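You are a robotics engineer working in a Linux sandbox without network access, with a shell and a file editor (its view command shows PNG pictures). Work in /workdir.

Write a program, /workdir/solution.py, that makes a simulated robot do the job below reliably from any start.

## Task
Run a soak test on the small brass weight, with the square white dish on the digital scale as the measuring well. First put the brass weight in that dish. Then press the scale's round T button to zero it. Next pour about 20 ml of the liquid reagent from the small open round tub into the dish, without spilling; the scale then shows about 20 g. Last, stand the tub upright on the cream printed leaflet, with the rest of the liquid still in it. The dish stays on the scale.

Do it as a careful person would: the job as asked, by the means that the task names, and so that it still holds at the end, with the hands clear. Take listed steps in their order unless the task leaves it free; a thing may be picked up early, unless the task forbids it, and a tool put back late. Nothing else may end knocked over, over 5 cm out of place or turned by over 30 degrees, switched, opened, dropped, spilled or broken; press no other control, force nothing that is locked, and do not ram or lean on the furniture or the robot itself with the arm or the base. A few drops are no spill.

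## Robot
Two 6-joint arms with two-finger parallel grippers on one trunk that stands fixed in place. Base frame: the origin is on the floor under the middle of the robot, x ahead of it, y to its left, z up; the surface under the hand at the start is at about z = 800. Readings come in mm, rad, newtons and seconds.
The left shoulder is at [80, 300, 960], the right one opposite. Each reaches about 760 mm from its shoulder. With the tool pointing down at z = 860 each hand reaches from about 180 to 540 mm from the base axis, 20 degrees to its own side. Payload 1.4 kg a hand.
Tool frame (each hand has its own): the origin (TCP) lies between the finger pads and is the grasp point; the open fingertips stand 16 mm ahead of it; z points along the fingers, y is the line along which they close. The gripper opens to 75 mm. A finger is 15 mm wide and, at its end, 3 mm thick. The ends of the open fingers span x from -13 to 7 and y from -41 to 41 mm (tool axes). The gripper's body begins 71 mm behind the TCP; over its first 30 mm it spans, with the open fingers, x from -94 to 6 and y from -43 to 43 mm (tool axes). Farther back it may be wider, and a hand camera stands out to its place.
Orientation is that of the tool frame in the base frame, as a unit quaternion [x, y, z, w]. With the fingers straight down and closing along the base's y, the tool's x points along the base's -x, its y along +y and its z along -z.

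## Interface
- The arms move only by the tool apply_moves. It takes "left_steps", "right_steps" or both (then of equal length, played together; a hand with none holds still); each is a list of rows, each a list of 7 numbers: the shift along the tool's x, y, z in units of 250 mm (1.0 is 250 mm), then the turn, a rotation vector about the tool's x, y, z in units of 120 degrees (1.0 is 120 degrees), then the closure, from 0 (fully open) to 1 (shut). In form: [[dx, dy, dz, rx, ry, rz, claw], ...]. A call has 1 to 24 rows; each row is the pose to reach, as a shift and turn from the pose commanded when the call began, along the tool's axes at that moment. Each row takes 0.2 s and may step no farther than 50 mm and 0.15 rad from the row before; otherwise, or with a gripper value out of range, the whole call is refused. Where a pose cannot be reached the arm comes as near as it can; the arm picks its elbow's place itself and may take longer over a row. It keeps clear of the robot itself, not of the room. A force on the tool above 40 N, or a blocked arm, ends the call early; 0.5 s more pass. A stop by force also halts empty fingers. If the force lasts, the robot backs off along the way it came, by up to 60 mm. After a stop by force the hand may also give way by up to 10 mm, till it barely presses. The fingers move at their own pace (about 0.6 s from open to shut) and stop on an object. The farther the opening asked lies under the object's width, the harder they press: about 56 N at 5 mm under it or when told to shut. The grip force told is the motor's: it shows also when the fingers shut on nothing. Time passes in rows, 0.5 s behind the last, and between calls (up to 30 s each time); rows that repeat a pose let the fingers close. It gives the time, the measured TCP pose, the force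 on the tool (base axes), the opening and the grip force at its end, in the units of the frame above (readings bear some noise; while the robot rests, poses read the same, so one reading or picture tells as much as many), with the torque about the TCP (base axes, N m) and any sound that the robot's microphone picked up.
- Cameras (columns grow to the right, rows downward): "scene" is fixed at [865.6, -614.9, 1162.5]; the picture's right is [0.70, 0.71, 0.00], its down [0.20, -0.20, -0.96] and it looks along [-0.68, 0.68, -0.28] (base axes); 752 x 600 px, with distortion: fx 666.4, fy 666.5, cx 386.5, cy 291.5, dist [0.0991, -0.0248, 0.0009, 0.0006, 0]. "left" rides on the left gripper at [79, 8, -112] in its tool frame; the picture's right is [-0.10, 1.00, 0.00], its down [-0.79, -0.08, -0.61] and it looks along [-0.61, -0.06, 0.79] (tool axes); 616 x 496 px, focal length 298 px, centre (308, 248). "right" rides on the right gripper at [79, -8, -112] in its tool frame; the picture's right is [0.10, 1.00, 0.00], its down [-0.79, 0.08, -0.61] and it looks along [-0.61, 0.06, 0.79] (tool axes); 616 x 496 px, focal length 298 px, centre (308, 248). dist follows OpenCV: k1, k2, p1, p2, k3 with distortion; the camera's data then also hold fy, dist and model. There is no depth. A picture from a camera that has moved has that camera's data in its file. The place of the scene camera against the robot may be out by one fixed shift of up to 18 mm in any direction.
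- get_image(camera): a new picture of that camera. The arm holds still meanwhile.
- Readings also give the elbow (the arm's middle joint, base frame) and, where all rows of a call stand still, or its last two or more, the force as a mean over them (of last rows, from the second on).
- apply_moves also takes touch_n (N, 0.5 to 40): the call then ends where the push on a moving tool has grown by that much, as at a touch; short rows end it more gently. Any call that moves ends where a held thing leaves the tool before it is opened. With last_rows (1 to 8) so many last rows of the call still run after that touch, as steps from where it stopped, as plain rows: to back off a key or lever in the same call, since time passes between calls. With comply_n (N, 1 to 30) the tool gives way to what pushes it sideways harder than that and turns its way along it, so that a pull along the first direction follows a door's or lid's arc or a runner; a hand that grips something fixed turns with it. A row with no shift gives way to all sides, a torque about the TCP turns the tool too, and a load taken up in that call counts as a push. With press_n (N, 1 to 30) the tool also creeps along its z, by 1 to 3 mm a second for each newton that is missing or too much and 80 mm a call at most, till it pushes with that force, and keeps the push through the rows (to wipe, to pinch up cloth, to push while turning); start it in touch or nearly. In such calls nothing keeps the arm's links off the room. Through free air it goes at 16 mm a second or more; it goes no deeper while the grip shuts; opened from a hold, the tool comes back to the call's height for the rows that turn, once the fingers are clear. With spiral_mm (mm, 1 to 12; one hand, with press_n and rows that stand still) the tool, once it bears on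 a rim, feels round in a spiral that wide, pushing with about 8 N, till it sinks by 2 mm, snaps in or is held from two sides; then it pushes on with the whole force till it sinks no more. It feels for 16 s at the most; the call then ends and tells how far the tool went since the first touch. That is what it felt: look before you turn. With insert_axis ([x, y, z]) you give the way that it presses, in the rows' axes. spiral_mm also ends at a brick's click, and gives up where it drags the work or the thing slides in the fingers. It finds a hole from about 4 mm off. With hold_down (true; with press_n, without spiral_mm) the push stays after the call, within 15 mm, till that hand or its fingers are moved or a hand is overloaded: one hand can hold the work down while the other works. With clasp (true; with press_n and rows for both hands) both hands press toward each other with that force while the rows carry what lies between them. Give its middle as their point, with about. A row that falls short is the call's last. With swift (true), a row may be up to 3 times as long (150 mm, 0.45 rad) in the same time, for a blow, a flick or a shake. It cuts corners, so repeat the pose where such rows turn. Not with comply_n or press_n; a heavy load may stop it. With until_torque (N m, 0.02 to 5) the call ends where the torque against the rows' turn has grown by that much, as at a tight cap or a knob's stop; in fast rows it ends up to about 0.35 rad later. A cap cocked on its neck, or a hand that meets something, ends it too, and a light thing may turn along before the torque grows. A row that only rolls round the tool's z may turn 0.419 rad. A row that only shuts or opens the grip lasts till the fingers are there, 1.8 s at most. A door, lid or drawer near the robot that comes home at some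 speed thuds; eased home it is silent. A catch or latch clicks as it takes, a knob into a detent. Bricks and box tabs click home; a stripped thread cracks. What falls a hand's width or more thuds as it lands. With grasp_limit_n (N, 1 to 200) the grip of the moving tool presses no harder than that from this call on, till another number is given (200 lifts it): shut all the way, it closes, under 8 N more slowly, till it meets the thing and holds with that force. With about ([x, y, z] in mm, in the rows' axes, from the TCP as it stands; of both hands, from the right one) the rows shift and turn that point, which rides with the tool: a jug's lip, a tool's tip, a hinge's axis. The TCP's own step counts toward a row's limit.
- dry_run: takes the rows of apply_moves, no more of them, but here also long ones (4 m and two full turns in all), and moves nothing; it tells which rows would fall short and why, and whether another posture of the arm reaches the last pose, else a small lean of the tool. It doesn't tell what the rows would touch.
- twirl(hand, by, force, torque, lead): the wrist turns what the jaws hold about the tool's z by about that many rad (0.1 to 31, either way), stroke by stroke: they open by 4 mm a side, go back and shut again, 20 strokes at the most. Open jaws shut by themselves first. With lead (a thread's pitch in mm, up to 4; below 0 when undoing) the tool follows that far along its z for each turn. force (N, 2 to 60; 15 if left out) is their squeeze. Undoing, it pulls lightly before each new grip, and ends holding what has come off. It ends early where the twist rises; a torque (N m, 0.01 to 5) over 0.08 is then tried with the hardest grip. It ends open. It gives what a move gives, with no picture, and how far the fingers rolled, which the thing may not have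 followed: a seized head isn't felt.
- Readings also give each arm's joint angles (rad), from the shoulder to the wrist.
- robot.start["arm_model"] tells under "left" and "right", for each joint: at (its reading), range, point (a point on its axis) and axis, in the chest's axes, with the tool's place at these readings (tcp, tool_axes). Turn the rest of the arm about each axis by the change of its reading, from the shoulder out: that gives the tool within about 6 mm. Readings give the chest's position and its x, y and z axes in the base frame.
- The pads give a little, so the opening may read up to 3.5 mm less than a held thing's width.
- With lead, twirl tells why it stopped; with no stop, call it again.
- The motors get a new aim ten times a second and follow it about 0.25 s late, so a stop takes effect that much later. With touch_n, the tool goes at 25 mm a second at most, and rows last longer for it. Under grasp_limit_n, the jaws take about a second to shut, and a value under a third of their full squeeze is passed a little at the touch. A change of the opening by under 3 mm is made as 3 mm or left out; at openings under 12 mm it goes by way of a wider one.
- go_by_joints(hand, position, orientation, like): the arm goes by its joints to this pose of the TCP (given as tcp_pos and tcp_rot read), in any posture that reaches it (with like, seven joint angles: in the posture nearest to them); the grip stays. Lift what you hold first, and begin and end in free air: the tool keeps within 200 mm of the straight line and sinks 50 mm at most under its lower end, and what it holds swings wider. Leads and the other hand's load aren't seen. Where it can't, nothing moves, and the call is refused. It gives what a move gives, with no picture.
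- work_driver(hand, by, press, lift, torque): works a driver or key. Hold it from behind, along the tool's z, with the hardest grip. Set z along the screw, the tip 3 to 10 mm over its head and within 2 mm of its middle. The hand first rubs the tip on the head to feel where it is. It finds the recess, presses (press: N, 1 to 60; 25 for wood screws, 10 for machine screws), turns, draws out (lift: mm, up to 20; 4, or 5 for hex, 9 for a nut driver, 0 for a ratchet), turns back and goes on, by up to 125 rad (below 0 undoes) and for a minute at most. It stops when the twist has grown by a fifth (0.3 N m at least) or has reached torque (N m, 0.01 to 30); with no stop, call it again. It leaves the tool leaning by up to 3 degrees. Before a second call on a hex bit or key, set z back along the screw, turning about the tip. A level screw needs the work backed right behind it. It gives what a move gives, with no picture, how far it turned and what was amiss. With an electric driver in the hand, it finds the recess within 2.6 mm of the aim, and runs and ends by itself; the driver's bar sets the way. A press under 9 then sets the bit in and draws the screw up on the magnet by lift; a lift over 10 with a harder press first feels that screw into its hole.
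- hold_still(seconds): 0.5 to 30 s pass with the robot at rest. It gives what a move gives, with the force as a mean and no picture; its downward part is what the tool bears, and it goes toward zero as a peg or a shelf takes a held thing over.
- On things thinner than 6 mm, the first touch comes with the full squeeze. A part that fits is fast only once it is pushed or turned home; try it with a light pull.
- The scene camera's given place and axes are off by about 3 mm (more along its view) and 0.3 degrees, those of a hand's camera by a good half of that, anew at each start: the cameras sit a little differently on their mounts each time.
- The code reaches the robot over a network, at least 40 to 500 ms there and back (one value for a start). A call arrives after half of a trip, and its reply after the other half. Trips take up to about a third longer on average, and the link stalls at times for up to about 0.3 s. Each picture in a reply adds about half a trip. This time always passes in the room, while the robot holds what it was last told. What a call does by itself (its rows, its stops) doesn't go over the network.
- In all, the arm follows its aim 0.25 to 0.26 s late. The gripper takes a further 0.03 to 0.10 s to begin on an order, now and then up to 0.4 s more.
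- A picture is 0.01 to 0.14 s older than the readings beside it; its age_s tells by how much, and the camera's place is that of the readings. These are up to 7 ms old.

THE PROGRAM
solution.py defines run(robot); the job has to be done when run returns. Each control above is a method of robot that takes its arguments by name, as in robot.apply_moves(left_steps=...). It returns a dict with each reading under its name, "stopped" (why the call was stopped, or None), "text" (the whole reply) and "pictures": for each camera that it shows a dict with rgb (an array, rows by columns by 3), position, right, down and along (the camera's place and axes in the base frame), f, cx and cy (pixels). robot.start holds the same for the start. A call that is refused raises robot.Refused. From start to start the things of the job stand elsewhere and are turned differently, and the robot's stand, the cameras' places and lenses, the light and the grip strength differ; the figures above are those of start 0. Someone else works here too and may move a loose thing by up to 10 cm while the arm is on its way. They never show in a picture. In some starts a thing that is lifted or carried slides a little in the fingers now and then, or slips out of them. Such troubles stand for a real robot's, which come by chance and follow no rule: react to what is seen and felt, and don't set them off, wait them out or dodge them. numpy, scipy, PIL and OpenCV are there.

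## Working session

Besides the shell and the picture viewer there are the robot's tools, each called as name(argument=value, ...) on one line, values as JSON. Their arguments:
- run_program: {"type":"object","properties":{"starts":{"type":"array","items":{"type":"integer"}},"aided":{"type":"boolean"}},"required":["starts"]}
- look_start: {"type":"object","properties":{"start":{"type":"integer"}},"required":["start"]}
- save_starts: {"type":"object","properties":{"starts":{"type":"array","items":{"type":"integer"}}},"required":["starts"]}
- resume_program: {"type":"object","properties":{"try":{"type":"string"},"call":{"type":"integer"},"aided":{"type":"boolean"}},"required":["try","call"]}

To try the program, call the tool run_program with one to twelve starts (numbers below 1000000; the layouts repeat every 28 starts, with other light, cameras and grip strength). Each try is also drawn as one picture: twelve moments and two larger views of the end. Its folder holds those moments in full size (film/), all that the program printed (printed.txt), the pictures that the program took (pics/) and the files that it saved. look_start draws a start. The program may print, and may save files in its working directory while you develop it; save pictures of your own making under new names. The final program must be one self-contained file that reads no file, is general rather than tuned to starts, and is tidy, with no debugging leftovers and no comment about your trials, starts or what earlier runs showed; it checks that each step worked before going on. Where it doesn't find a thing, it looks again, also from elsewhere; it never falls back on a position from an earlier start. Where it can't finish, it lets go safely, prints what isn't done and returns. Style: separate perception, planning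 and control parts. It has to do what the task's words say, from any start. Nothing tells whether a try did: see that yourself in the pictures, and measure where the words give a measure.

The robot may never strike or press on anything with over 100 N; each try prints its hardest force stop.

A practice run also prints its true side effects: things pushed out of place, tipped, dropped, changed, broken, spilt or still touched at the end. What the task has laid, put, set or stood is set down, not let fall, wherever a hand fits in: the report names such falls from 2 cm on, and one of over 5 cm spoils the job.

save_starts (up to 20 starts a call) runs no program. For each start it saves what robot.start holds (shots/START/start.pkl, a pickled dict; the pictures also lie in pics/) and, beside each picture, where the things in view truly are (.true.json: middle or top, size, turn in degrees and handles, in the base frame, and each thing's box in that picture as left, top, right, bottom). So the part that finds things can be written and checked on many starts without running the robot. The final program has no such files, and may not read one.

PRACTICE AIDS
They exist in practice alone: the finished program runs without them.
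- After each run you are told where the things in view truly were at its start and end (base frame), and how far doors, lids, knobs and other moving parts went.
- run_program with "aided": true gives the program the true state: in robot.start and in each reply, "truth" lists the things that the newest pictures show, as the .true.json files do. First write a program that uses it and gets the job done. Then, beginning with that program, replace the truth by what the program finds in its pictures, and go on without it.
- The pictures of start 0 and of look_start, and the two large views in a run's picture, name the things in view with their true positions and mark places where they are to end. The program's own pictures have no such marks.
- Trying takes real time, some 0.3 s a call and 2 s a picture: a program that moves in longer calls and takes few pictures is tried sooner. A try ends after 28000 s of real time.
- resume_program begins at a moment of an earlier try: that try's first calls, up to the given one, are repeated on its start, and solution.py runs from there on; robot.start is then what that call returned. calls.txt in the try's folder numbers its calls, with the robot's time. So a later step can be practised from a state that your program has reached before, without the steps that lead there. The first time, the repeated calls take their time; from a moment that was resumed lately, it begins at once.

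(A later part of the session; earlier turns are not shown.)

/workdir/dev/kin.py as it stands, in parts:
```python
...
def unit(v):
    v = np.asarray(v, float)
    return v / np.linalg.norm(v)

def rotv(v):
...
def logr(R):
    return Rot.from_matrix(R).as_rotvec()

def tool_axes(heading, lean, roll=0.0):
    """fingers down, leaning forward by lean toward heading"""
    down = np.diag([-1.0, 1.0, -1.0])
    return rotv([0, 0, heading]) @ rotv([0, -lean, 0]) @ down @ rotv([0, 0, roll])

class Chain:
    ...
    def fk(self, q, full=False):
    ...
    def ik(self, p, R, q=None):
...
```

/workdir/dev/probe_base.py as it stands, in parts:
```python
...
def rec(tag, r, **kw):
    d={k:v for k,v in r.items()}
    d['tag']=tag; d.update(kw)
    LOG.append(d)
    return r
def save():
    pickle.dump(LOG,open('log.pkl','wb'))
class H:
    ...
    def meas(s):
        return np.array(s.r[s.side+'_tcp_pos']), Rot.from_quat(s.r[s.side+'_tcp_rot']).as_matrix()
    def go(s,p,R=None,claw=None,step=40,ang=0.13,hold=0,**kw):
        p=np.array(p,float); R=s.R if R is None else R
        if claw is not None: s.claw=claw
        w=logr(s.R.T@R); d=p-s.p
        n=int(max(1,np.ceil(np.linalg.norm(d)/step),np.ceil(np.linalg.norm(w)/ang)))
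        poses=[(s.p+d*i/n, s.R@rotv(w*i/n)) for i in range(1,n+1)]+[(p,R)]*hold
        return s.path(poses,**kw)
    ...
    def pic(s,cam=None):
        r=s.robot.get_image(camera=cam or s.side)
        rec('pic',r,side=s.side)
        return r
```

View /workdir/pics/m.png

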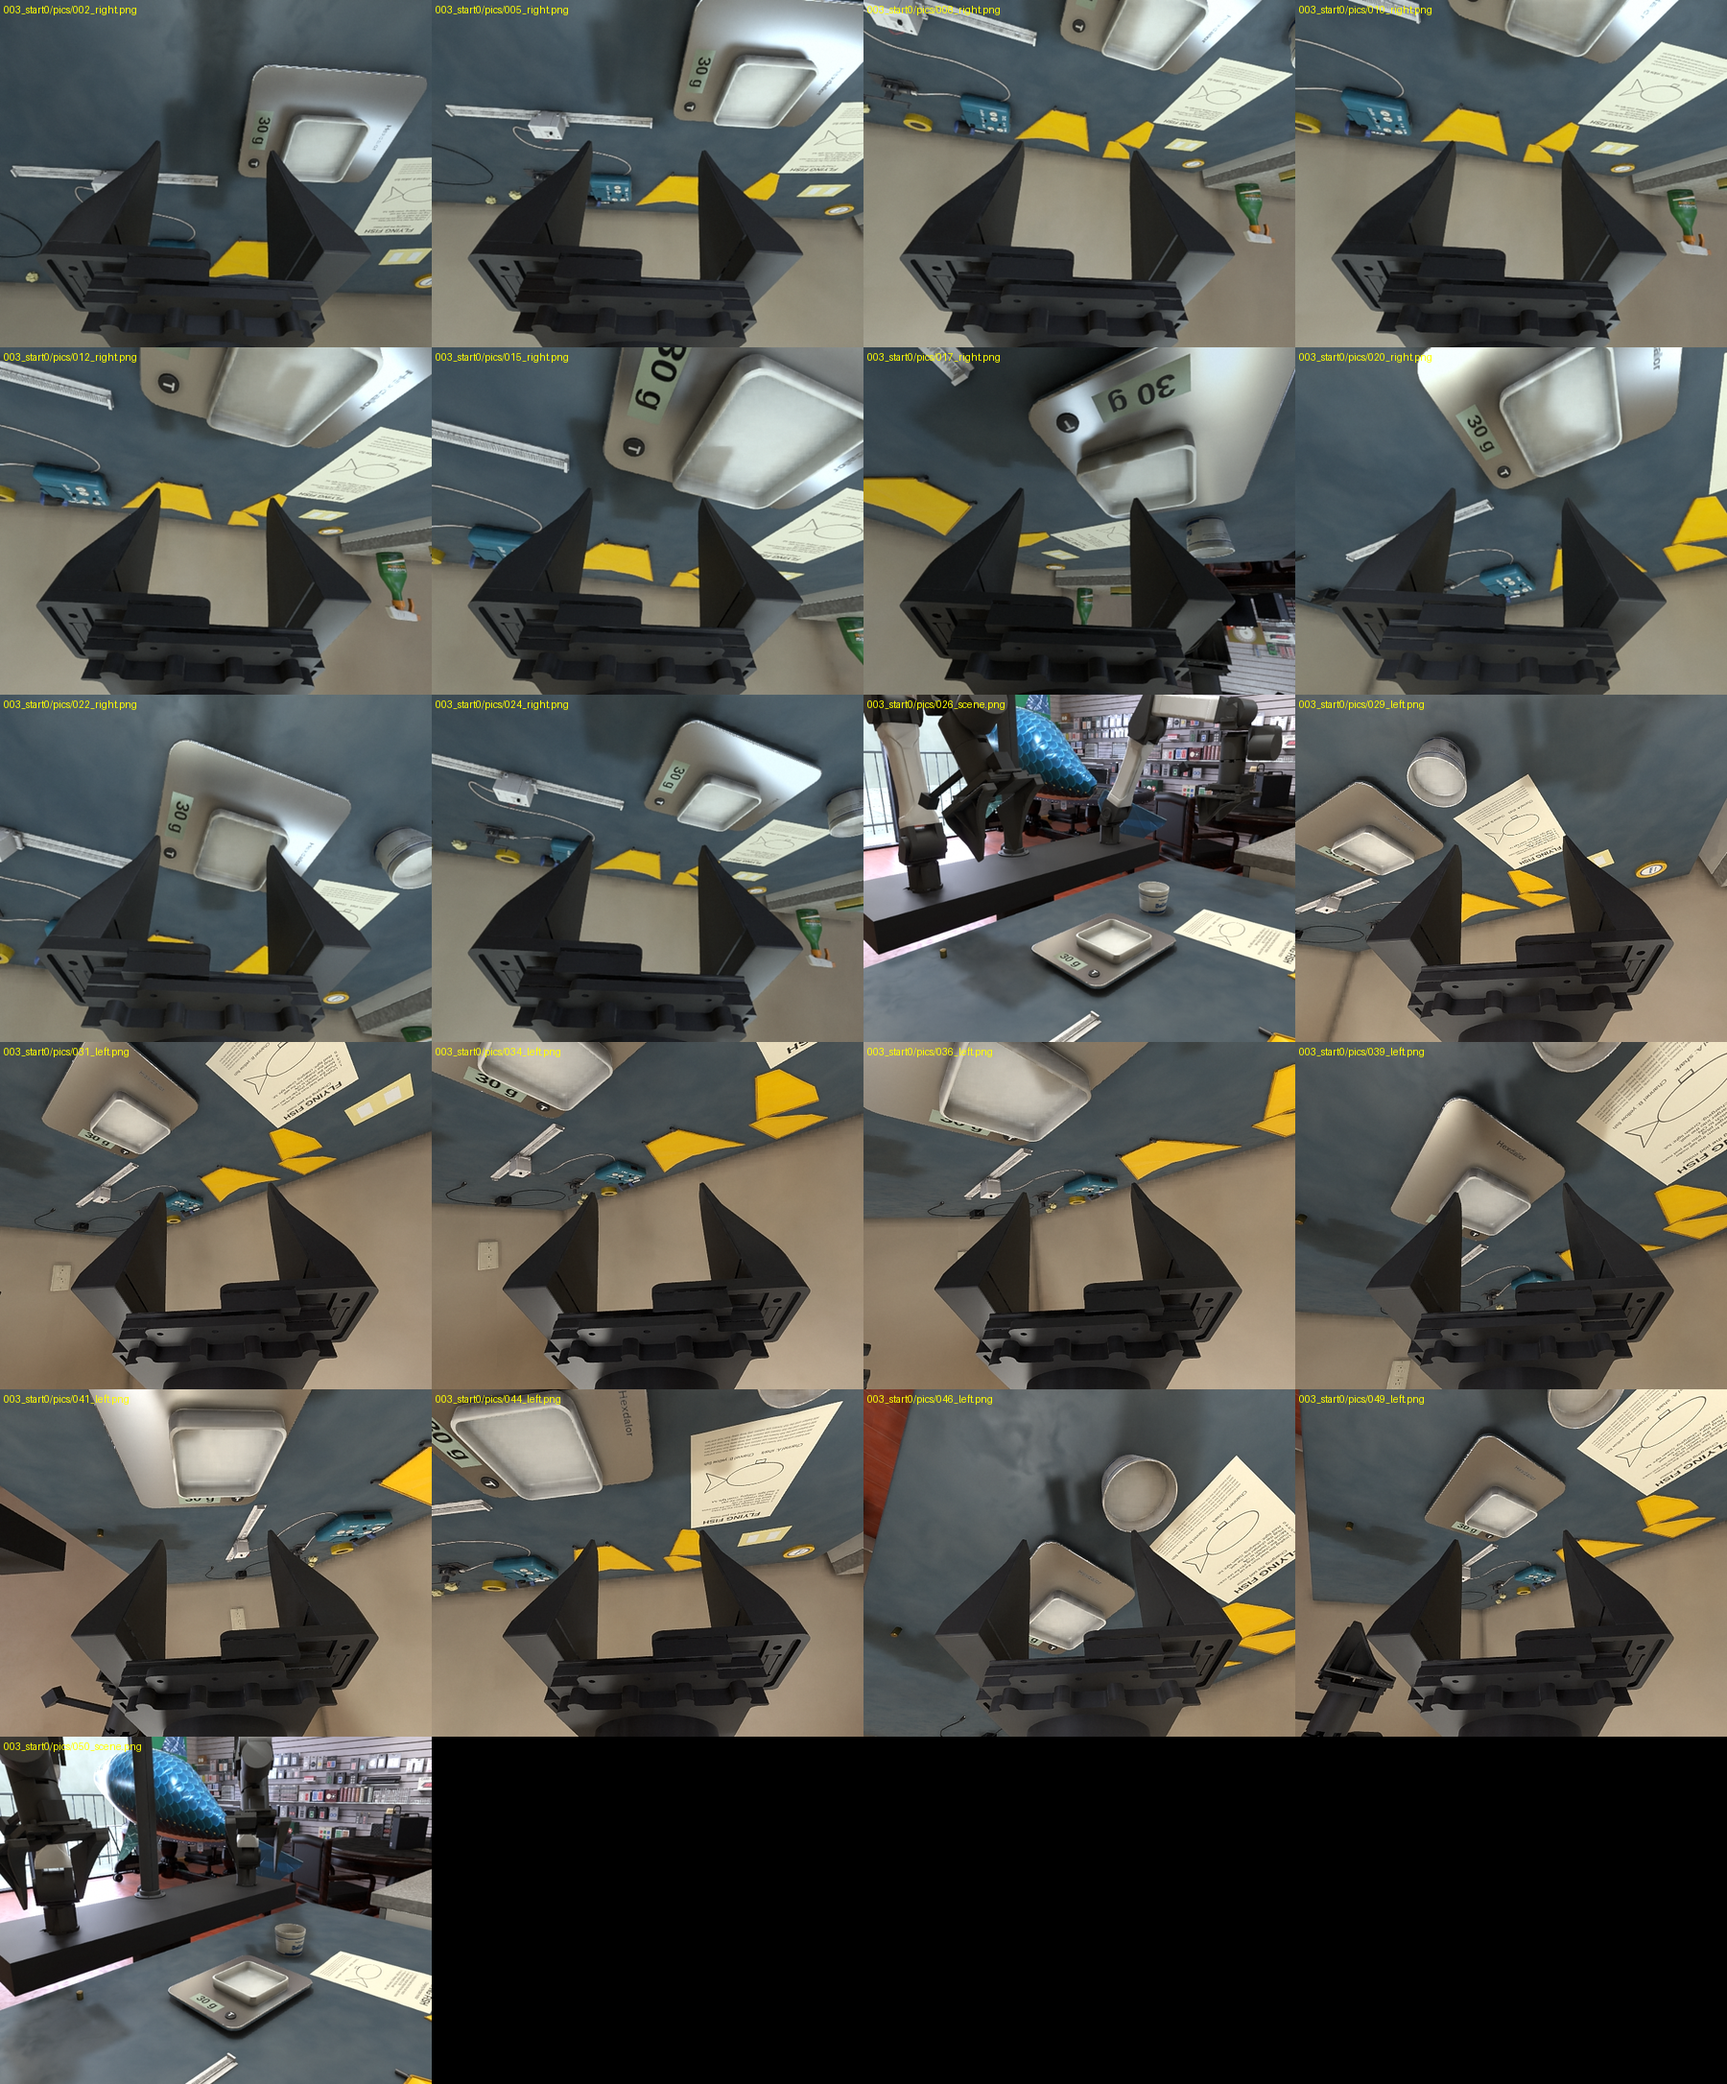

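```bash
cd /workdir/dev; cat > cam.py <<'E'
import numpy as np, cv2
from kin import *
class Cam:
    def __init__(s,p):
        s.rgb=p['rgb']; s.pos=np.array(p['position'],float)
        s.R=Rot.from_matrix(np.array([p['right'],p['down'],p['along']]).T).as_matrix()
        s.f=np.array([p['f'],p.get('fy',p['f'])]); s.c=np.array([p['cx'],p['cy']]); s.dist=np.array(p.get('dist',np.zeros(5)))
    def project(s,P):
        X=(np.asarray(P,float)-s.pos)@s.R
        z=np.maximum(X[...,2],1e-3); x=X[...,0]/z; y=X[...,1]/z
        k1,k2,p1,p2,k3=s.dist
        r2=np.minimum(x*x+y*y,2.0); g=1+r2*(k1+r2*(k2+r2*k3))
        u=x*g+2*p1*x*y+p2*(r2+2*x*x); v=y*g+p1*(r2+2*y*y)+2*p2*x*y
        return np.stack([u,v],-1)*s.f+s.c-0.5
    def ortho(s,x0,x1,y0,y1,z,res):
        X,Y=np.meshgrid(np.arange(x0,x1,res),np.arange(y1,y0,-res))
        uv=s.project(np.stack([X,Y,X*0+z],-1)).astype(np.float32)
        return cv2.remap(s.rgb,uv[...,0],uv[...,1],cv2.INTER_CUBIC)
E
python3 - <<'E'
from cam import *
import json
ims=[]
for s in [3,6,1,26]:
    st=pickle.load(open(f'../shots/{s}/start.pkl','rb'))
    T={t['name']:t for t in json.load(open(f'../shots/{s}/pics/000_scene.true.json'))['things']}
    d=T['parts dish']['centre']
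    c=Cam(st['pictures']['scene'])
    ims.append(c.ortho(d[0]-130,d[0]+100,d[1]-130,d[1]+130,818,0.5))
L=pickle.load(open('../runs/003_start0/log.pkl','rb'))
P=[l for l in L if l['tag']=='pic']
for i in [0,1,7,8]:
    c=Cam(P[i]['pictures']['right']); d=[470,-150]
    ims.append(c.ortho(d[0]-130,d[0]+100,d[1]-130,d[1]+130,818,0.5))
cv2.imwrite('../pics/m.png',np.vstack([np.hstack(ims[:4]),np.hstack(ims[4:])])[...,::-1])
for t in P[1]['truth']: print(t)
E
```

```text
{'name': 'brass ballast weight', 'centre': [263.0, -362.0, 807.0], 'size': [11.0, 11.0, 14.0], 'yaw': 31.0, 'tilt': 0, 'foot_top_z': [800.0, 814.0]}
{'name': 'parts dish', 'centre': [470.0, -150.0, 829.0], 'size': [100.0, 100.0, 22.0], 'yaw': 0.0, 'tilt': 0, 'foot_top_z': [818.0, 840.0]}
{'name': 'kitchen scale tare button', 'centre': [505.0, -236.0, 819.0], 'handles': [[505.0, -236.0, 821.0]], 'moves': 'slides', 'axis': [0.0, 0.0, -1.0], 'now': -0.0, 'shut_open': [0.0, 2.0]}
{'name': 'ballast tub', 'centre': [402.0, 62.0, 829.0], 'size': [67.0, 67.0, 57.0], 'yaw': 85.0, 'tilt': 0, 'foot_top_z': [800.0, 857.0]}
{'name': 'instruction leaflet', 'centre': [590.0, 90.0, 800.0], 'corners': [[687.0, 176.0, 800.0], [478.0, 154.0, 800.0], [493.0, 4.0, 800.0], [702.0, 26.0, 800.0]], 'top_z': 801.0, 'own_corners': [[478.0, 154.0, 800.0], [493.0, 4.0, 800.0], [702.0, 26.0, 800.0], [687.0, 176.0, 800.0]], 'lies_open': 1.0}
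{'name': 'kitchen scale', 'centre': [450.0, -150.0, 809.0], 'size': [170.0, 220.0, 18.0], 'yaw': 0.0, 'tilt': 0, 'foot_top_z': [800.0, 818.0]}
{'name': 'pod motor', 'centre': [564.0, -464.0, 823.0], 'size': [41.0, 41.0, 53.0], 'yaw': 0.0, 'tilt': 90, 'foot_top_z': [802.0, 844.0]}
{'name': 'toothed track', 'centre': [560.0, -465.0, 802.0], 'moves': 'slides', 'axis': [0.0, -1.0, 0.0], 'now': -0.0, 'shut_open': [-130.0, 140.0]}
{'name': 'tail lead', 'centre': [684.0, -446.0, 804.0], 'corners': [[714.0, -331.0, 801.0], [567.0, -505.0, 829.0], [619.0, -554.0, 801.0], [767.0, -393.0, 801.0]], 'top_z': 830.0}
{'name': 'tail left key', 'centre': [758.0, -362.0, 831.0], 'handles': [[758.0, -362.0, 834.0]], 'moves': 'slides', 'axis': [-0.02, 0.0, -1.0], 'now': -0.0, 'shut_open': [0.0, 2.0]}
{'name': 'sponge', 'centre': [690.0, 560.0, 876.0], 'corners': [[729.0, 597.0, 863.0], [641.0, 582.0, 863.0], [651.0, 523.0, 863.0], [739.0, 538.0, 877.0]], 'top_z': 892.0}
{'name': 'tail right key', 'centre': [780.0, -362.0, 831.0], 'handles': [[780.0, -362.0, 833.0]], 'moves': 'slides', 'axis': [-0.02, 0.0, -1.0], 'now': -0.0, 'shut_open': [0.0, 2.0]}
{'name': 'sticky tab', 'centre': [777.0, 222.0, 801.0], 'size': [40.0, 22.0, 0.0], 'yaw': 8.0, 'tilt': 0, 'foot_top_z': [801.0, 801.0]}
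{'name': 'release card', 'centre': [780.0, 200.0, 800.0], 'size': [70.0, 100.0, 1.0], 'yaw': 8.0, 'tilt': 0, 'foot_top_z': [800.0, 801.0]}
{'name': 'sticky tab', 'centre': [783.0, 178.0, 801.0], 'size': [40.0, 22.0, 0.0], 'yaw': 8.0, 'tilt': 0, 'foot_top_z': [801.0, 801.0]}
{'name': 'remote control', 'centre': [801.0, -380.0, 815.0], 'size': [120.0, 104.0, 28.0], 'yaw': 0.0, 'tilt': 1, 'foot_top_z': [800.0, 830.0]}
```

View /workdir/pics/m.png

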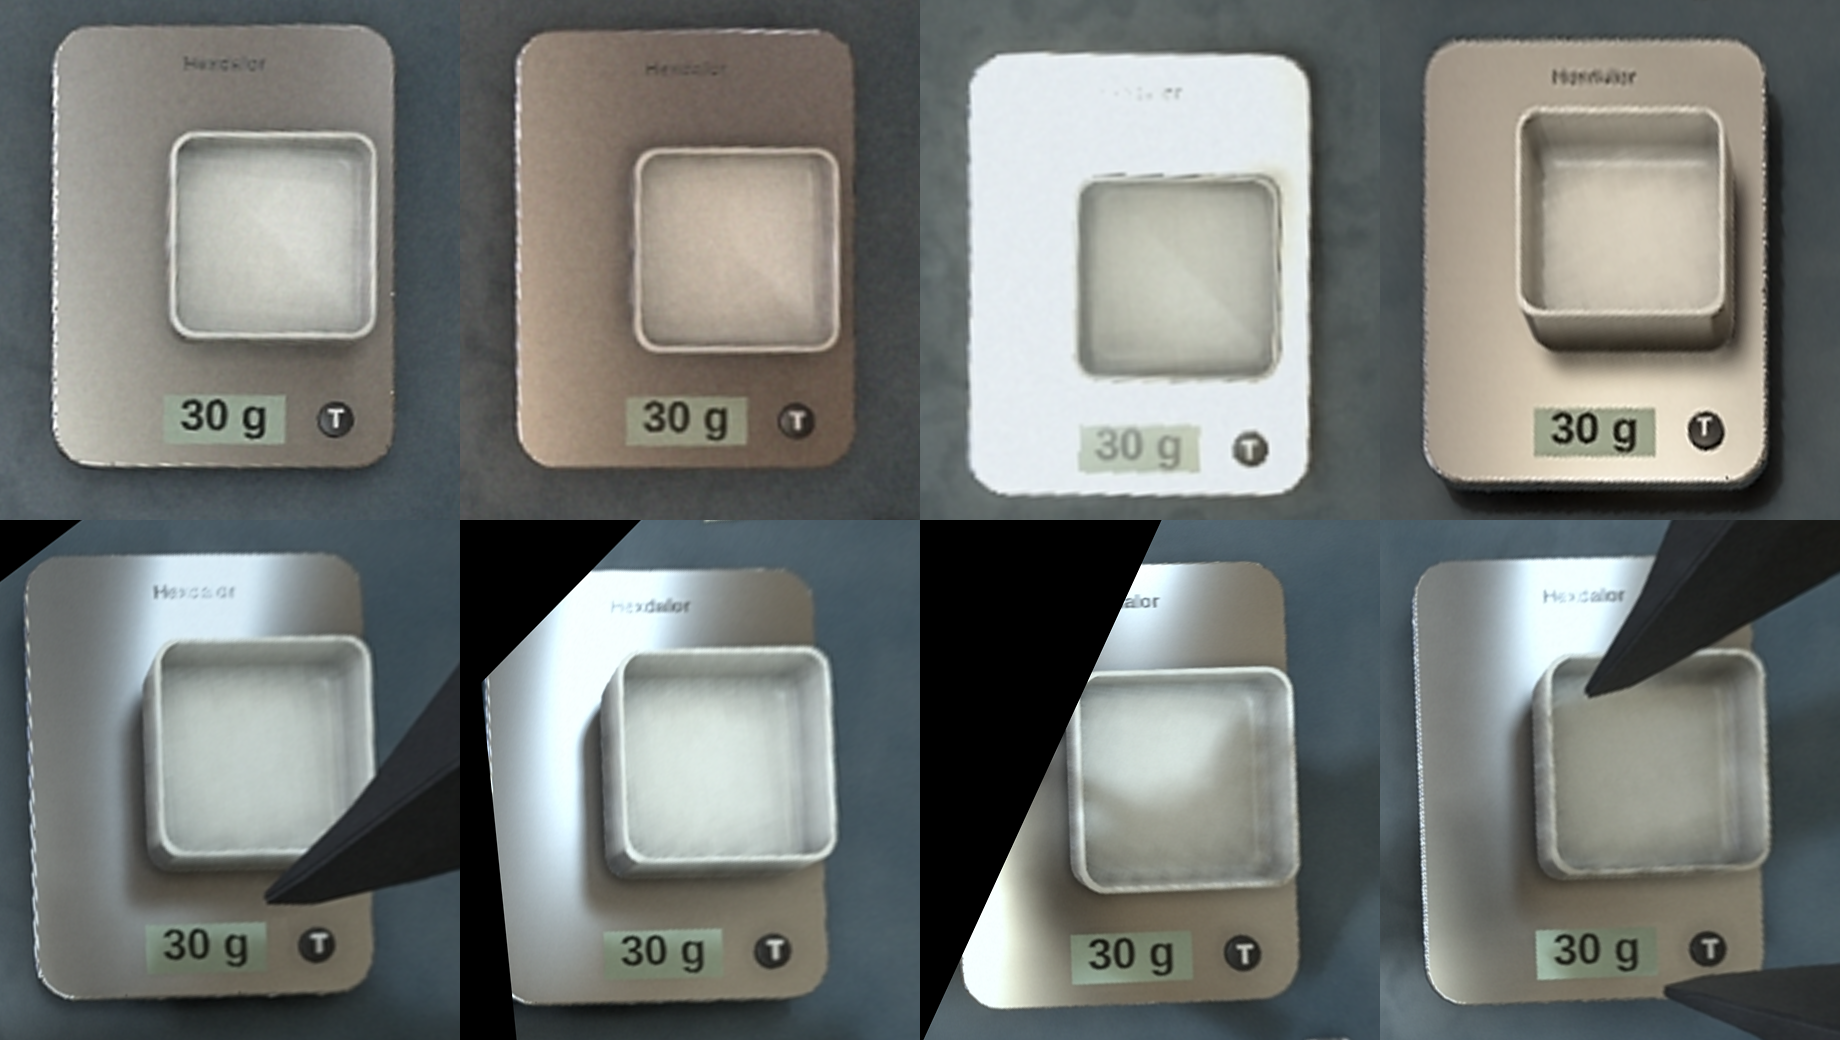

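```bash
cd /workdir/dev; cat > fit1.py <<'E'
from cam import *
from scipy.optimize import least_squares
import copy
def rrect(cx,cy,w,h,r,z,step=5,yaw=0):
    P=[];N=[]
    for k in range(4):
        a=k*np.pi/2; n=np.array([np.cos(a),np.sin(a)]); t=np.array([-n[1],n[0]])
        hw,hh=(w/2,h/2) if k%2==0 else (h/2,w/2)
        m=max(r,2)
        if hh-m>0:
          for s in np.linspace(-(hh-m),hh-m,max(2,int(2*(hh-m)/step))):
            P.append(n*hw+t*s); N.append(n)
        if r>0:
            k_=max(2,int(r*np.pi/2/step))
            for b in (np.arange(k_)+.5)/k_*np.pi/2:
                d=n*np.cos(b)+t*np.sin(b)
                P.append(n*(hw-r)+t*(hh-r)+d*r); N.append(d)
    Rz=rotv([0,0,yaw])[:2,:2]
    P=np.array(P)@Rz.T+[cx,cy]; N=np.array(N)@Rz.T
    return np.c_[P,np.full(len(P),z)],np.c_[-N[:,1],N[:,0],np.zeros(len(N))]
def search(c,P,T,rng):
    uv=c.project(P); t=c.project(P+T*0.5)-uv; t/=np.linalg.norm(t,axis=1)[:,None]+1e-9
    n=np.c_[t[:,1],-t[:,0]]
    s=np.arange(-rng-1,rng+1.01,0.5)
    g=(uv[:,None]+n[:,None]*s[None,:,None]).astype(np.float32)
    if not hasattr(c,'sm'): c.sm=cv2.GaussianBlur(np.sqrt(c.rgb.astype(np.float32)),(0,0),0.8)
    v=cv2.remap(c.sm,g[...,0],g[...,1],cv2.INTER_LINEAR)
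    d=np.linalg.norm(v[:,2:]-v[:,:-2],axis=2); s=s[1:-1]
    dw=d*np.exp(-0.5*(s/rng)**2)
    k=np.clip(dw.argmax(1),1,len(s)-2); i=np.arange(len(k))
    a,b,e=d[i,k-1],d[i,k],d[i,k+1]
    off=s[k]+0.5*np.clip(0.5*(a-e)/np.minimum(a-2*b+e,-1e-6),-1,1)
    H,W=c.rgb.shape[:2]
    ok=(b>0.4)&(g[...,0].min(1)>1)&(g[...,0].max(1)<W-2)&(g[...,1].min(1)>1)&(g[...,1].max(1)<H-2)&((P-c.pos)@c.R[:,2]>20)
    ok&=v.max(2).min(1)>0
    return uv+n*off[:,None],n,ok
def moved(c,x):
    d=copy.copy(c); d.R=rotv(x[3:]/200)@c.R; d.pos=c.pos+x[:3]; return d
def model(T):
    d=T['parts dish']['centre']; sx,sy=d[0]-20,d[1]; l=T['instruction leaflet']['centre']
    C=[rrect(sx,sy,170,220,20,818),rrect(sx,sy-86,60,24,0,818,2.5),rrect(sx+55,sy-86,18,18,9,820.5,3),rrect(l[0],l[1],210,150,0,800.5,5,np.radians(6))]
    return np.vstack([a for a,b in C]),np.vstack([b for a,b in C])
def refine(c,P,T,x0=None):
    x=np.zeros(6) if x0 is None else x0.copy()
    for rng in [20,14,10,6,4,3,2,2]:
        q,n,ok=search(moved(c,x),P,T,rng)
        f=lambda x:np.r_[((moved(c,x).project(P[ok])-q[ok])*n[ok]).sum(1),x/30]
        r=least_squares(f,x,loss='cauchy',f_scale=rng/4); x=r.x
    return x,(np.abs(r.fun[:-6])<0.7).sum(),ok.sum()
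def draw(c,P,im=None,col=(255,0,0)):
    im=c.rgb.copy() if im is None else im
    for u in c.project(P):
        if np.abs(u).max()<2000: cv2.circle(im,(int(round(u[0])),int(round(u[1]))),1,col,-1)
    return im
if __name__=='__main__':
    import sys
    L=pickle.load(open(sys.argv[1]+'/log.pkl','rb'))
    T={t['name']:t for t in L[0]['truth']}
    P,Tg=model(T); ims=[]; out=[]
    for l in L:
        if l['tag']=='move': last=l
        if l['tag']!='pic': continue
        side=list(l['pictures'])[0]
        if side=='scene': continue
        c=Cam(l['pictures'][side]); c.sm=cv2.GaussianBlur(np.sqrt(c.rgb.astype(np.float32)),(0,0),0.8)
        rs=np.random.RandomState(0)
        best=max([refine(c,P,Tg,x0) for x0 in [np.zeros(6)]+[np.r_[0,0,0,rs.randn(3)*7] for _ in range(6)]],key=lambda r:r[1])
        x=best[0]; d=moved(c,x)
        tp=np.array(last[side+'_tcp_pos']); tR=Rot.from_quat(last[side+'_tcp_rot']).as_matrix()
        dt=d.pos+rotv(x[3:]/200)@(tp-c.pos)-tp
        print(side,best[1:],'cam',x[:3].round(1),'tcp',dt.round(1),'rot',np.degrees(x[3:]/200).round(1),'tool: ',(tR.T@dt).round(1),np.degrees(tR.T@x[3:]/200).round(1),np.round(last[side+'_joint angles'],2))
        out.append((side,np.array(last[side+'_joint angles']),tp,tR,dt,x[3:]/200,best[1],last[side+'_force'],last[side+'_ft_torque']))
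        ims.append(draw(d,P)[:330])
    pickle.dump(out,open(sys.argv[1]+'/poses.pkl','wb'))
    while len(ims)%3: ims.append(ims[0]*0)
    cv2.imwrite('../pics/m.png',np.vstack([np.hstack(ims[i:i+3]) for i in range(0,len(ims),3)])[...,::-1])
E
python3 fit1.py ../runs/003_start0
```

```text
right (np.int64(227), np.int64(270)) cam [ 1.4  2.5 -2.7] tcp [ 3.5 -0.1 -1.3] rot [-0.1 -1.  -1.7] tool:  [-3.5 -0.1  1.3] [ 0.1 -1.   1.7] [-0.    0.44  0.    1.28  1.43  1.57 -0.  ]
right (np.int64(187), np.int64(226)) cam [1.2 2.5 0.2] tcp [ 2.6 -0.1  2. ] rot [ 0.4 -0.9 -1.6] tool:  [-3.1 -0.1 -1. ] [ 0.1 -0.9  1.7] [-0.    0.12  0.    1.62  1.06  1.57 -0.  ]
right (np.int64(211), np.int64(231)) cam [0.6 5.1 2. ] tcp [2.1 2.1 3.7] rot [ 0.7 -0.6 -1.7] tool:  [-4.2  1.5 -1.6] [ 0.5 -0.7  1.7] [ 0.11 -0.01  0.    1.63  0.92  1.49 -0.12]
right (np.int64(158), np.int64(185)) cam [ 1.1  6.9 -1.5] tcp [2.7 4.5 0.7] rot [ 1.  -0.7 -1.5] tool:  [-3.5  3.7  1.6] [ 0.2 -0.9  1.6] [ 0.23  0.21  0.    1.58  0.75  1.55 -0.03]
right (np.int64(172), np.int64(186)) cam [0.6 5.1 1.1] tcp [2.  2.9 2.9] rot [ 1.  -0.5 -1.4] tool:  [-3.8  2.3 -0.8] [ 0.1 -0.7  1.6] [ 0.23  0.24  0.    1.81  0.47  1.55 -0.03]
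right (np.int64(168), np.int64(176)) cam [ 0.9  5.7 -1.7] tcp [ 2.6  3.9 -0.1] rot [ 0.6 -0.7 -1.4] tool:  [-3.3  3.1  1.3] [ 0.1 -0.8  1.5] [ 0.16  0.55  0.    1.51  0.73  1.54 -0.09]
right (np.int64(215), np.int64(276)) cam [-2.3  4.6  0.2] tcp [-0.3  3.5  0.3] rot [-0.1 -0.2 -1. ] tool:  [-2.7  2.   1.2] [ 0.7 -0.   0.7] [ 0.08  0.52  0.    1.52  0.79  1.15 -0.9 ]
right (np.int64(134), np.int64(210)) cam [-0.2  6.  -2.9] tcp [ 1.2  2.6 -0. ] rot [-0.2 -1.7 -1.9] tool:  [0.2 2.9 0. ] [-0.3 -1.6  2. ] [0.22 0.51 0.   1.28 1.22 1.68 0.74]
right (np.int64(182), np.int64(241)) cam [ 0.2  5.  -2.5] tcp [ 2.6  1.8 -1.6] rot [-0.2 -0.8 -2.1] tool:  [-3.   1.1  1.6] [ 0.4 -0.7  2.1] [0.28 0.51 0.   1.31 1.32 1.58 0.03]
right (np.int64(294), np.int64(345)) cam [1.4 3.7 0.6] tcp [2.9 1.5 2.3] rot [ 0.7 -0.6 -1.3] tool:  [-3.9  0.7 -0.4] [ 0.3 -0.8  1.4] [-0.04 -0.23  0.    1.99  0.88  1.43 -0.26]
left (np.int64(251), np.int64(341)) cam [-3.2 -1.7  3.4] tcp [-2.1  0.2  3.8] rot [ 2.  -1.1 -0.6] tool:  [ 0.7 -0.6 -4.3] [-2.  -0.4  1.3] [0.42 0.24 0.   1.48 1.09 1.59 0.06]
left (np.int64(223), np.int64(303)) cam [-3.4 -1.6  3.5] tcp [-2.1  0.1  3.4] rot [ 1.9 -1.4  0.1] tool:  [-0.4 -1.  -3.8] [-2.  -0.1  1.3] [0.6  0.26 0.   1.31 0.96 1.57 0.  ]
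left (np.int64(101), np.int64(159)) cam [-1.8  3.4 -0.2] tcp [-1.3  3.6  1. ] rot [ 1.  -1.4 -0.1] tool:  [ 1.6  2.2 -2.9] [-1.1 -0.6  1.2] [0.7  0.53 0.   1.22 0.61 1.63 0.07]
left (np.int64(82), np.int64(150)) cam [ 102.1   37.4 -100.7] tcp [ 58.3  10.5 -60.5] rot [-20.    0.5 -21.4] tool:  [19.3 48.4 66.8] [ 25.6 -13.6   4.5] [ 0.75  0.68  0.    1.24  0.42  1.55 -0.02]
left (np.int64(173), np.int64(251)) cam [-4.4 -4.   3.7] tcp [-3.2 -2.4  3.2] rot [ 1.7 -1.6 -0.9] tool:  [-0.3 -4.  -3.2] [-2.1  0.1  1.5] [ 0.74  0.84  0.    0.8   1.23  1.56 -0.04]
left (np.int64(115), np.int64(167)) cam [-5.1 -0.1  4.4] tcp [-3.3  1.   1.2] rot [ 1.7 -2.3  0.1] tool:  [ 0.5 -3.1 -1.9] [-2.1  1.2  1.6] [ 0.72  0.8   0.    0.94  0.84  1.16 -0.55]
left (np.int64(203), np.int64(248)) cam [-4.7 -2.4 -1.7] tcp [-3.3 -1.7  1.4] rot [ 1.6 -1.6 -0.3] tool:  [ 2.1 -1.7 -2.8] [-1.2 -1.5  1.1] [0.79 0.83 0.   0.78 1.14 1.93 0.72]
left (np.int64(169), np.int64(242)) cam [-3.  -3.9  0.6] tcp [-0.7 -2.3  0.8] rot [ 1.5 -1.9 -1.4] tool:  [-1.1 -2.1 -0.9] [-2.4 -0.3  1.4] [ 0.75  0.78  0.    0.95  1.41  1.58 -0.03]
left (np.int64(243), np.int64(304)) cam [-3.  -1.9  3.3] tcp [-1.4 -0.4  3.2] rot [ 1.6 -1.8 -0.1] tool:  [-0.9 -1.3 -3.1] [-2.  -0.1  1.3] [0.8  0.26 0.   1.49 0.88 1.57 0.01]
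```

```bash
cd /workdir/dev; cat > lay.py <<'E'
import json,pickle,numpy as np
def truth(s):
    T={}
    for c in ['left','right','scene']:
        for t in json.load(open(f'/workdir/shots/{s}/pics/000_{c}.true.json'))['things']: T[t['name']]=t
    return T
E
cat > feas.py <<'E'
from kin import *
from lay import *
D=np.radians
st=pickle.load(open('../shots/0/start.pkl','rb'))
c=Chain(st,'left')
def margin(c,p,R,q=None):
    q,e=c.ik(p,R,q)
    if e>1: return -e/100,q
    m=np.minimum(q-c.lo,c.hi-q); m[2]=min(m[2],q[2]-0.43)
    return m.min(),q
def az(p): return np.arctan2(p[1]-c.point[0][1],p[0]-c.point[0][0])
for dish in [(570,-200),(570,-150),(520,-200),(470,-200),(470,-100),(570,0)]:
  print(dish, np.hypot(dish[0]-60,dish[1]-300))
  for a in [35,45,55]:
    row=[]
    for phi in [-90,-60,-40,-20,0,20,40,60,90]:
        best=(-9,0)
        for dh in range(-40,41,10):
            h=az(dish)+D(dh); d=np.array([np.cos(h+D(phi)),np.sin(h+D(phi)),0]); ax=np.cross([0,0,1],d)
            rad=unit(np.r_[np.array(dish)-[60,300],0])
            lip=np.r_[dish,870]-15*rad
            ms=[];q=None
            for th in [0,35,70]:
                Q=rotv(ax*D(th))
                p=lip+Q@(-33*d+[0,0,-12])+[0,0,30*(th==0)]
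                m,q=margin(c,p,Q@tool_axes(h,D(a)),q); ms.append(m)
            best=max(best,(min(ms),dh))
        row.append('%5.2f/%3d'%best)
    print('  ',a,' '.join(row))
for r in [600,640,660,680,700]:
    print(r,[(a,round(margin(c,np.array([60+r,300,845.]),tool_axes(0,D(a)))[0],2)) for a in [35,45,50,55,60]])
for r in [240,280,320,400]:
    print(r,[(a,round(margin(c,np.array([60+r,300,845.]),tool_axes(0,D(a)))[0],2)) for a in [35,45,50,55,60]])
E
time python3 feas.py
```

```text
(570, -200) 714.2128534267638
   35 -0.78/  0 -0.93/-30 -1.39/-40 -1.88/-40 -2.18/-40 -1.88/ 40 -1.39/ 40 -0.93/ 30 -0.78/  0
   45 -0.40/  0 -0.61/-30 -1.11/-40 -1.77/-40 -2.01/-40 -1.82/ 40 -1.06/ 40 -0.58/ 30 -0.39/  0
   55 -0.13/-10 -0.30/-30 -0.86/-40 -1.68/-40 -1.87/-40 -1.67/ 40 -0.86/ 40 -0.30/ 30 -0.03/  0
(570, -150) 680.147042925278
   35 -0.48/  0 -0.63/-30 -1.10/-40 -1.57/-40 -1.92/-40 -1.57/ 40 -1.10/ 40 -0.63/ 30 -0.48/  0
   45 -0.18/-10 -0.30/-30 -0.81/-40 -1.43/-40 -1.72/-40 -1.50/ 40 -0.76/ 40 -0.28/ 30 -0.16/ 10
   55  0.50/  0  0.05/-30 -0.56/-40 -1.34/-40 -1.57/-40 -1.34/ 40 -0.56/ 40  0.05/ 30  0.50/  0
(520, -200) 679.4115100585211
   35 -0.47/  0 -0.62/-30 -1.09/-40 -1.56/-40 -1.88/ 40 -1.58/ 40 -0.97/ 40 -0.57/ 30 -0.44/  0
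   45 -0.17/-10 -0.30/-30 -0.81/-40 -1.43/-40 -1.72/-40 -1.43/ 40 -0.81/ 40 -0.29/ 30 -0.16/-10
   55  0.51/  0  0.07/-30 -0.55/-40 -1.33/-40 -1.56/-40 -1.33/ 40 -0.55/ 40  0.07/ 30  0.51/  0
(470, -200) 646.6065264130884
   35 -0.24/-10 -0.33/-30 -0.80/-40 -1.29/-40 -1.68/-40 -1.29/ 40 -0.81/ 40 -0.33/ 30 -0.29/-10
   45  0.43/  0 -0.01/-30 -0.52/-40 -1.11/-40 -1.47/-40 -1.11/ 40 -0.52/ 40 -0.01/ 30  0.43/  0
   55  0.78/  0  0.56/-30 -0.26/-40 -1.02/-40 -1.27/-40 -1.06/ 40 -0.26/ 40  0.56/ 30  0.78/  0
(470, -100) 572.8001396647875
   35  0.60/-10  0.57/-30 -0.18/-40 -0.74/-40 -1.40/ 40 -0.75/ 40 -0.18/ 40  0.57/ 30  0.60/ 10
   45  0.77/-20  0.82/-30  0.30/-40 -0.52/-40 -1.07/-40 -0.52/ 40  0.30/ 40  0.82/ 30  0.77/ 20
   55  0.75/  0  0.95/-30  0.65/-40 -0.42/-40 -0.78/-40 -0.42/ 40  0.64/ 40  0.95/ 30  0.75/  0
(570, 0) 591.6924876994806
   35  0.47/-10  0.35/-30 -0.34/-40 -0.90/-40 -1.39/-40 -0.90/ 40 -0.34/ 40  0.35/ 30  0.47/ 10
   45  0.78/-10  0.73/-30 -0.02/-40 -0.66/-40 -1.14/ 40 -0.66/ 40 -0.02/ 40  0.73/ 30  0.78/ 10
   55  0.76/  0  0.94/-30  0.45/-40 -0.48/-40 -0.90/-40 -0.48/ 40  0.45/ 40  0.94/ 30  0.76/  0
600 [(35, np.float64(0.45)), (45, np.float64(0.84)), (50, np.float64(0.98)), (55, np.float64(1.1)), (60, np.float64(1.2))]
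640 [(35, np.float64(-0.14)), (45, np.float64(0.46)), (50, np.float64(0.66)), (55, np.float64(0.82)), (60, np.float64(0.94))]
660 [(35, np.float64(-0.33)), (45, np.float64(0.15)), (50, np.float64(0.45)), (55, np.float64(0.64)), (60, np.float64(0.79))]
680 [(35, np.float64(-0.51)), (45, np.float64(-0.14)), (50, np.float64(0.13)), (55, np.float64(0.42)), (60, np.float64(0.61))]
700 [(35, np.float64(-0.69)), (45, np.float64(-0.32)), (50, np.float64(-0.15)), (55, np.float64(0.07)), (60, np.float64(0.37))]
240 [(35, np.float64(0.3)), (45, np.float64(0.13)), (50, np.float64(0.05)), (55, np.float64(-0.18)), (60, np.float64(-0.64))]
280 [(35, np.float64(0.43)), (45, np.float64(0.26)), (50, np.float64(0.17)), (55, np.float64(0.08)), (60, np.float64(0.0))]
320 [(35, np.float64(0.57)), (45, np.float64(0.39)), (50, np.float64(0.31)), (55, np.float64(0.23)), (60, np.float64(0.15))]
400 [(35, np.float64(0.9)), (45, np.float64(0.71)), (50, np.float64(0.62)), (55, np.float64(0.54)), (60, np.float64(0.46))]
real	2m50.010s
user	2m33.527s
sys	0m0.322s
```

```bash
cd /workdir/dev; cat > jerr.py <<'E'
from kin import *
import sys
np.set_printoptions(suppress=True,linewidth=200)
L=pickle.load(open(sys.argv[1]+'/log.pkl','rb'))
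C={s:Chain(L[0],s) for s in ['left','right']}
prev={s:C[s].at for s in C}
for l in L:
    if l['tag']!='move': continue
    s=l['side']; c=C[s]; q=np.array(l[s+'_joint angles'])[c.USED]
    p,R,P,W=c.fk(q,True)
    m=np.array(l[s+'_tcp_pos']); M=Rot.from_quat(l[s+'_tcp_rot']).as_matrix()
    J=np.vstack([np.cross(W,p-P).T,W.T])
    e=np.linalg.solve(J,np.r_[l['cmd'][0]-m,logr(l['cmd'][1]@M.T)])
    tau=J.T@np.r_[np.array(l[s+'_force'])/1000,np.zeros(3)]+W@np.array(l[s+'_ft_torque'])
    print(s[0],'fk',(p-m).round(1),'dq',(q-prev[s]).round(2),'cmd-q mrad',(e*1000).round(0),'tau',tau.round(2))
    prev[s]=q
E
python3 jerr.py ../runs/003_start0
```

```text
r fk [-0.4  0.3 -0. ] dq [ 0.   -0.02 -0.34  0.39 -0.    0.  ] cmd-q mrad [  0. -17.   4.  -5.  -0.   0.] tau [-0.09  1.16  1.9   0.95  0.04 -0.03]
l fk [-0.   0.3 -0.1] dq [ 0.   -0.03 -0.33  0.38 -0.    0.  ] cmd-q mrad [ -2.  -6. -14.   6.   2.  -0.] tau [-0.23  0.66  1.15  0.59  0.14 -0.03]
r fk [ 0.1 -0.1  0.3] dq [ 0.   -0.33  0.34 -0.37  0.    0.  ] cmd-q mrad [  2. -10.   9.  -5.  -3.   2.] tau [-0.35 -0.82 -2.29 -1.54  0.21 -0.08]
r fk [0.  0.1 0.1] dq [ 0.11 -0.12  0.01 -0.14 -0.08 -0.12] cmd-q mrad [  4. -14.  10.  -8.  -4.  -2.] tau [-0.05 -0.02 -0.69 -0.61  0.04  0.01]
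r fk [-0.3 -0.1 -0. ] dq [ 0.12  0.22 -0.05 -0.18  0.05  0.09] cmd-q mrad [ -2.   8.  -5. -11.   4.   0.] tau [-0.62  0.85  2.75  2.13  0.19 -0.08]
r fk [-0.2  0.3  0.3] dq [-0.    0.03  0.23 -0.28  0.    0.  ] cmd-q mrad [ 1.  7.  8. -6.  5.  0.] tau [ 0.08 -1.01 -1.14 -0.43 -0.07  0.02]
r fk [-0.   0.1  0. ] dq [-0.07  0.31 -0.3   0.26 -0.01 -0.06] cmd-q mrad [ -8.  13. -13.  10.  -5.  -8.] tau [ 0.16  0.6   2.02  1.55 -0.07  0.1 ]
r fk [ 0.3 -0.3  0.3] dq [-0.09 -0.03  0.01  0.07 -0.39 -0.81] cmd-q mrad [ -1.  -8. -14.   9.  -3.  -4.] tau [ 0.69  0.89  1.14  0.55 -0.15  0.12]
r fk [ 0.   0.1 -0.4] dq [ 0.15 -0.01 -0.25  0.42  0.53  1.64] cmd-q mrad [  5.  13. -11.   8.   6.   5.] tau [-0.28  0.9   2.68  2.13  0.15 -0.33]
r fk [-0.6 -0.1 -0.7] dq [ 0.06  0.    0.03  0.11 -0.11 -0.71] cmd-q mrad [  5. -11.  16.  -1.  -7.  -5.] tau [-0.11 -0.55 -1.17 -0.81  0.1   0.01]
r fk [-0.2 -0.3 -0.1] dq [-0.32 -0.74  0.68 -0.44 -0.15 -0.29] cmd-q mrad [ -7.  -4.   3.   1. -11.  -7.] tau [ 0.57  0.12  0.78  0.53 -0.28  0.15]
r fk [-0.3 -0.2 -0.1] dq [-0.36  0.09 -0.12  0.26  0.02 -0.12] cmd-q mrad [-1. -2.  3. -3.  6. -1.] tau [ 0.23  0.62  1.1   0.35 -0.17  0.02]
l fk [ 0.2 -0.2  0.1] dq [ 0.41 -0.19  0.19 -0.34  0.01  0.07] cmd-q mrad [  1. -14.   9. -11.   6.   2.] tau [-0.44 -0.08 -0.6  -0.52  0.14 -0.07]
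l fk [0.1 0.2 0.6] dq [ 0.19  0.02 -0.17 -0.13 -0.01 -0.06] cmd-q mrad [ 2.  7. -6. -9. -7. -7.] tau [-0.22  1.71  3.31  2.3   0.1   0.01]
l fk [-0.7 -0.3 -0.2] dq [ 0.1   0.26 -0.09 -0.35  0.05  0.06] cmd-q mrad [ 10.  16. -18.  -2.  13.   2.] tau [-0.44  1.31  3.48  2.82  0.1  -0.12]
l fk [-0.3  0.2  0.3] dq [ 0.05  0.15  0.02 -0.19 -0.07 -0.08] cmd-q mrad [ 7. 21. -9. -0. -1. -3.] tau [-0.43 -0.91 -0.02  0.38  0.11  0.04]
l fk [0.3 0.6 0.3] dq [-0.01  0.16 -0.44  0.81  0.01 -0.02] cmd-q mrad [-4. 12. -5. -1.  1. -2.] tau [ 0.11  2.17  3.76  3.31 -0.04  0.08]
l fk [0.1 0.8 0.1] dq [-0.03 -0.05  0.14 -0.39 -0.4  -0.51] cmd-q mrad [-3. -5. -7. -1. -7. -2.] tau [ 0.33  0.67  1.11  0.9  -0.07  0.15]
l fk [ 0.2  0.1 -0.5] dq [ 0.07  0.03 -0.16  0.29  0.77  1.27] cmd-q mrad [3. 8. 2. 1. 4. 4.] tau [-1.1   2.46  3.87  3.35  0.19 -0.49]
l fk [0.  0.5 0.5] dq [-0.04 -0.05  0.17  0.28 -0.35 -0.74] cmd-q mrad [  2. -22.  18.  -3.  -8.  -4.] tau [-0.12 -1.11 -2.89 -2.63  0.11 -0.01]
l fk [-0.3  0.  -0.1] dq [ 0.05 -0.52  0.54 -0.53 -0.01  0.04] cmd-q mrad [  4. -19.  22. -17.   7.   6.] tau [ 0.02 -0.48 -1.22 -0.87 -0.03 -0.06]
```

```bash
cd /workdir/dev; cat >> probe_base.py <<'E'
D=np.radians
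def settle(h,p,R,n=4,tol=1.0):
    p=np.array(p,float)
    h.go(p,R)
    for i in range(n):
        m,M=h.meas()
        e=p-m; w=logr(R@M.T)
        print('   settle',e.round(1),np.degrees(w).round(2))
        if np.linalg.norm(e)<tol: break
        h.go(h.p+e,rotv(w)@h.R)
def az(h,p): return np.arctan2(p[1]-h.ch.point[0][1],p[0]-h.ch.point[0][0])
E
cat > p2.py <<'E'
def run(robot):
    rec('start',robot.start)
    T={t['name']:t for t in robot.start['truth']}
    try: job(robot,T)
    finally: save()
def job(robot,T):
    w=np.array(T['brass ballast weight']['centre']); d=np.array(T['parts dish']['centre']); b=np.array(T['kitchen scale tare button']['centre'])
    R=H(robot,'right'); L=H(robot,'left')
    R.go(R.p+[0,0,50])
    A=tool_axes(az(R,w),D(15)); g=np.array([-2,0,10.])
    settle(R,w+[0,0,80]-A@g,A); R.pic()
    R.claw=0.5
    settle(R,w+[0,0,30]-A@g,A); R.pic()
    settle(R,w+[0,0,10]-A@g,A); R.pic()
    R.go(R.p+[0,0,-25],touch_n=5,step=2); R.pic(); R.pic('scene')
    m,M=R.meas(); print('touch at',m, 'tip',m+M@[0,0,16])
    settle(R,np.r_[(w-A@g)[:2],m[2]+3],A); R.pic()
    R.go(R.p,claw=1,grasp_limit_n=15); R.pic()
    R.go(R.p+[0,0,30]); R.pic()
    R.go(R.p+[0,0,60])
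    A=tool_axes(az(R,d),D(15)); t=np.array([d[0]-10,d[1]-12,828])
    settle(R,t+[0,0,60]-A@g,A); R.pic()
    settle(R,t+[0,0,10]-A@g,A); R.pic()
    R.go(R.p+[0,0,-25],touch_n=4,step=2); R.pic(); R.pic('scene')
    m,M=R.meas(); print('touch at',m, 'tip',m+M@[0,0,16])
    R.go(R.p,claw=0.65); R.pic()
    R.go(R.p+[0,0,50]); R.pic()
    A=tool_axes(az(R,b),D(15)); g=np.array([0,0,16.])
    R.claw=1
    settle(R,b+[0,0,40]-A@g,A); R.pic()
    settle(R,b+[0,0,12]-A@g,A); R.pic()
    R.go(R.p+[0,0,-25],touch_n=6,step=2); R.pic(); R.pic('scene')
    m,M=R.meas(); print('touch at',m, 'tip',m+M@[0,0,16])
    R.go(R.p+[0,0,50]); R.pic(); R.pic('scene')
E
cat kin.py probe_base.py p2.py > ../solution.py
```

```text
(no output)
```

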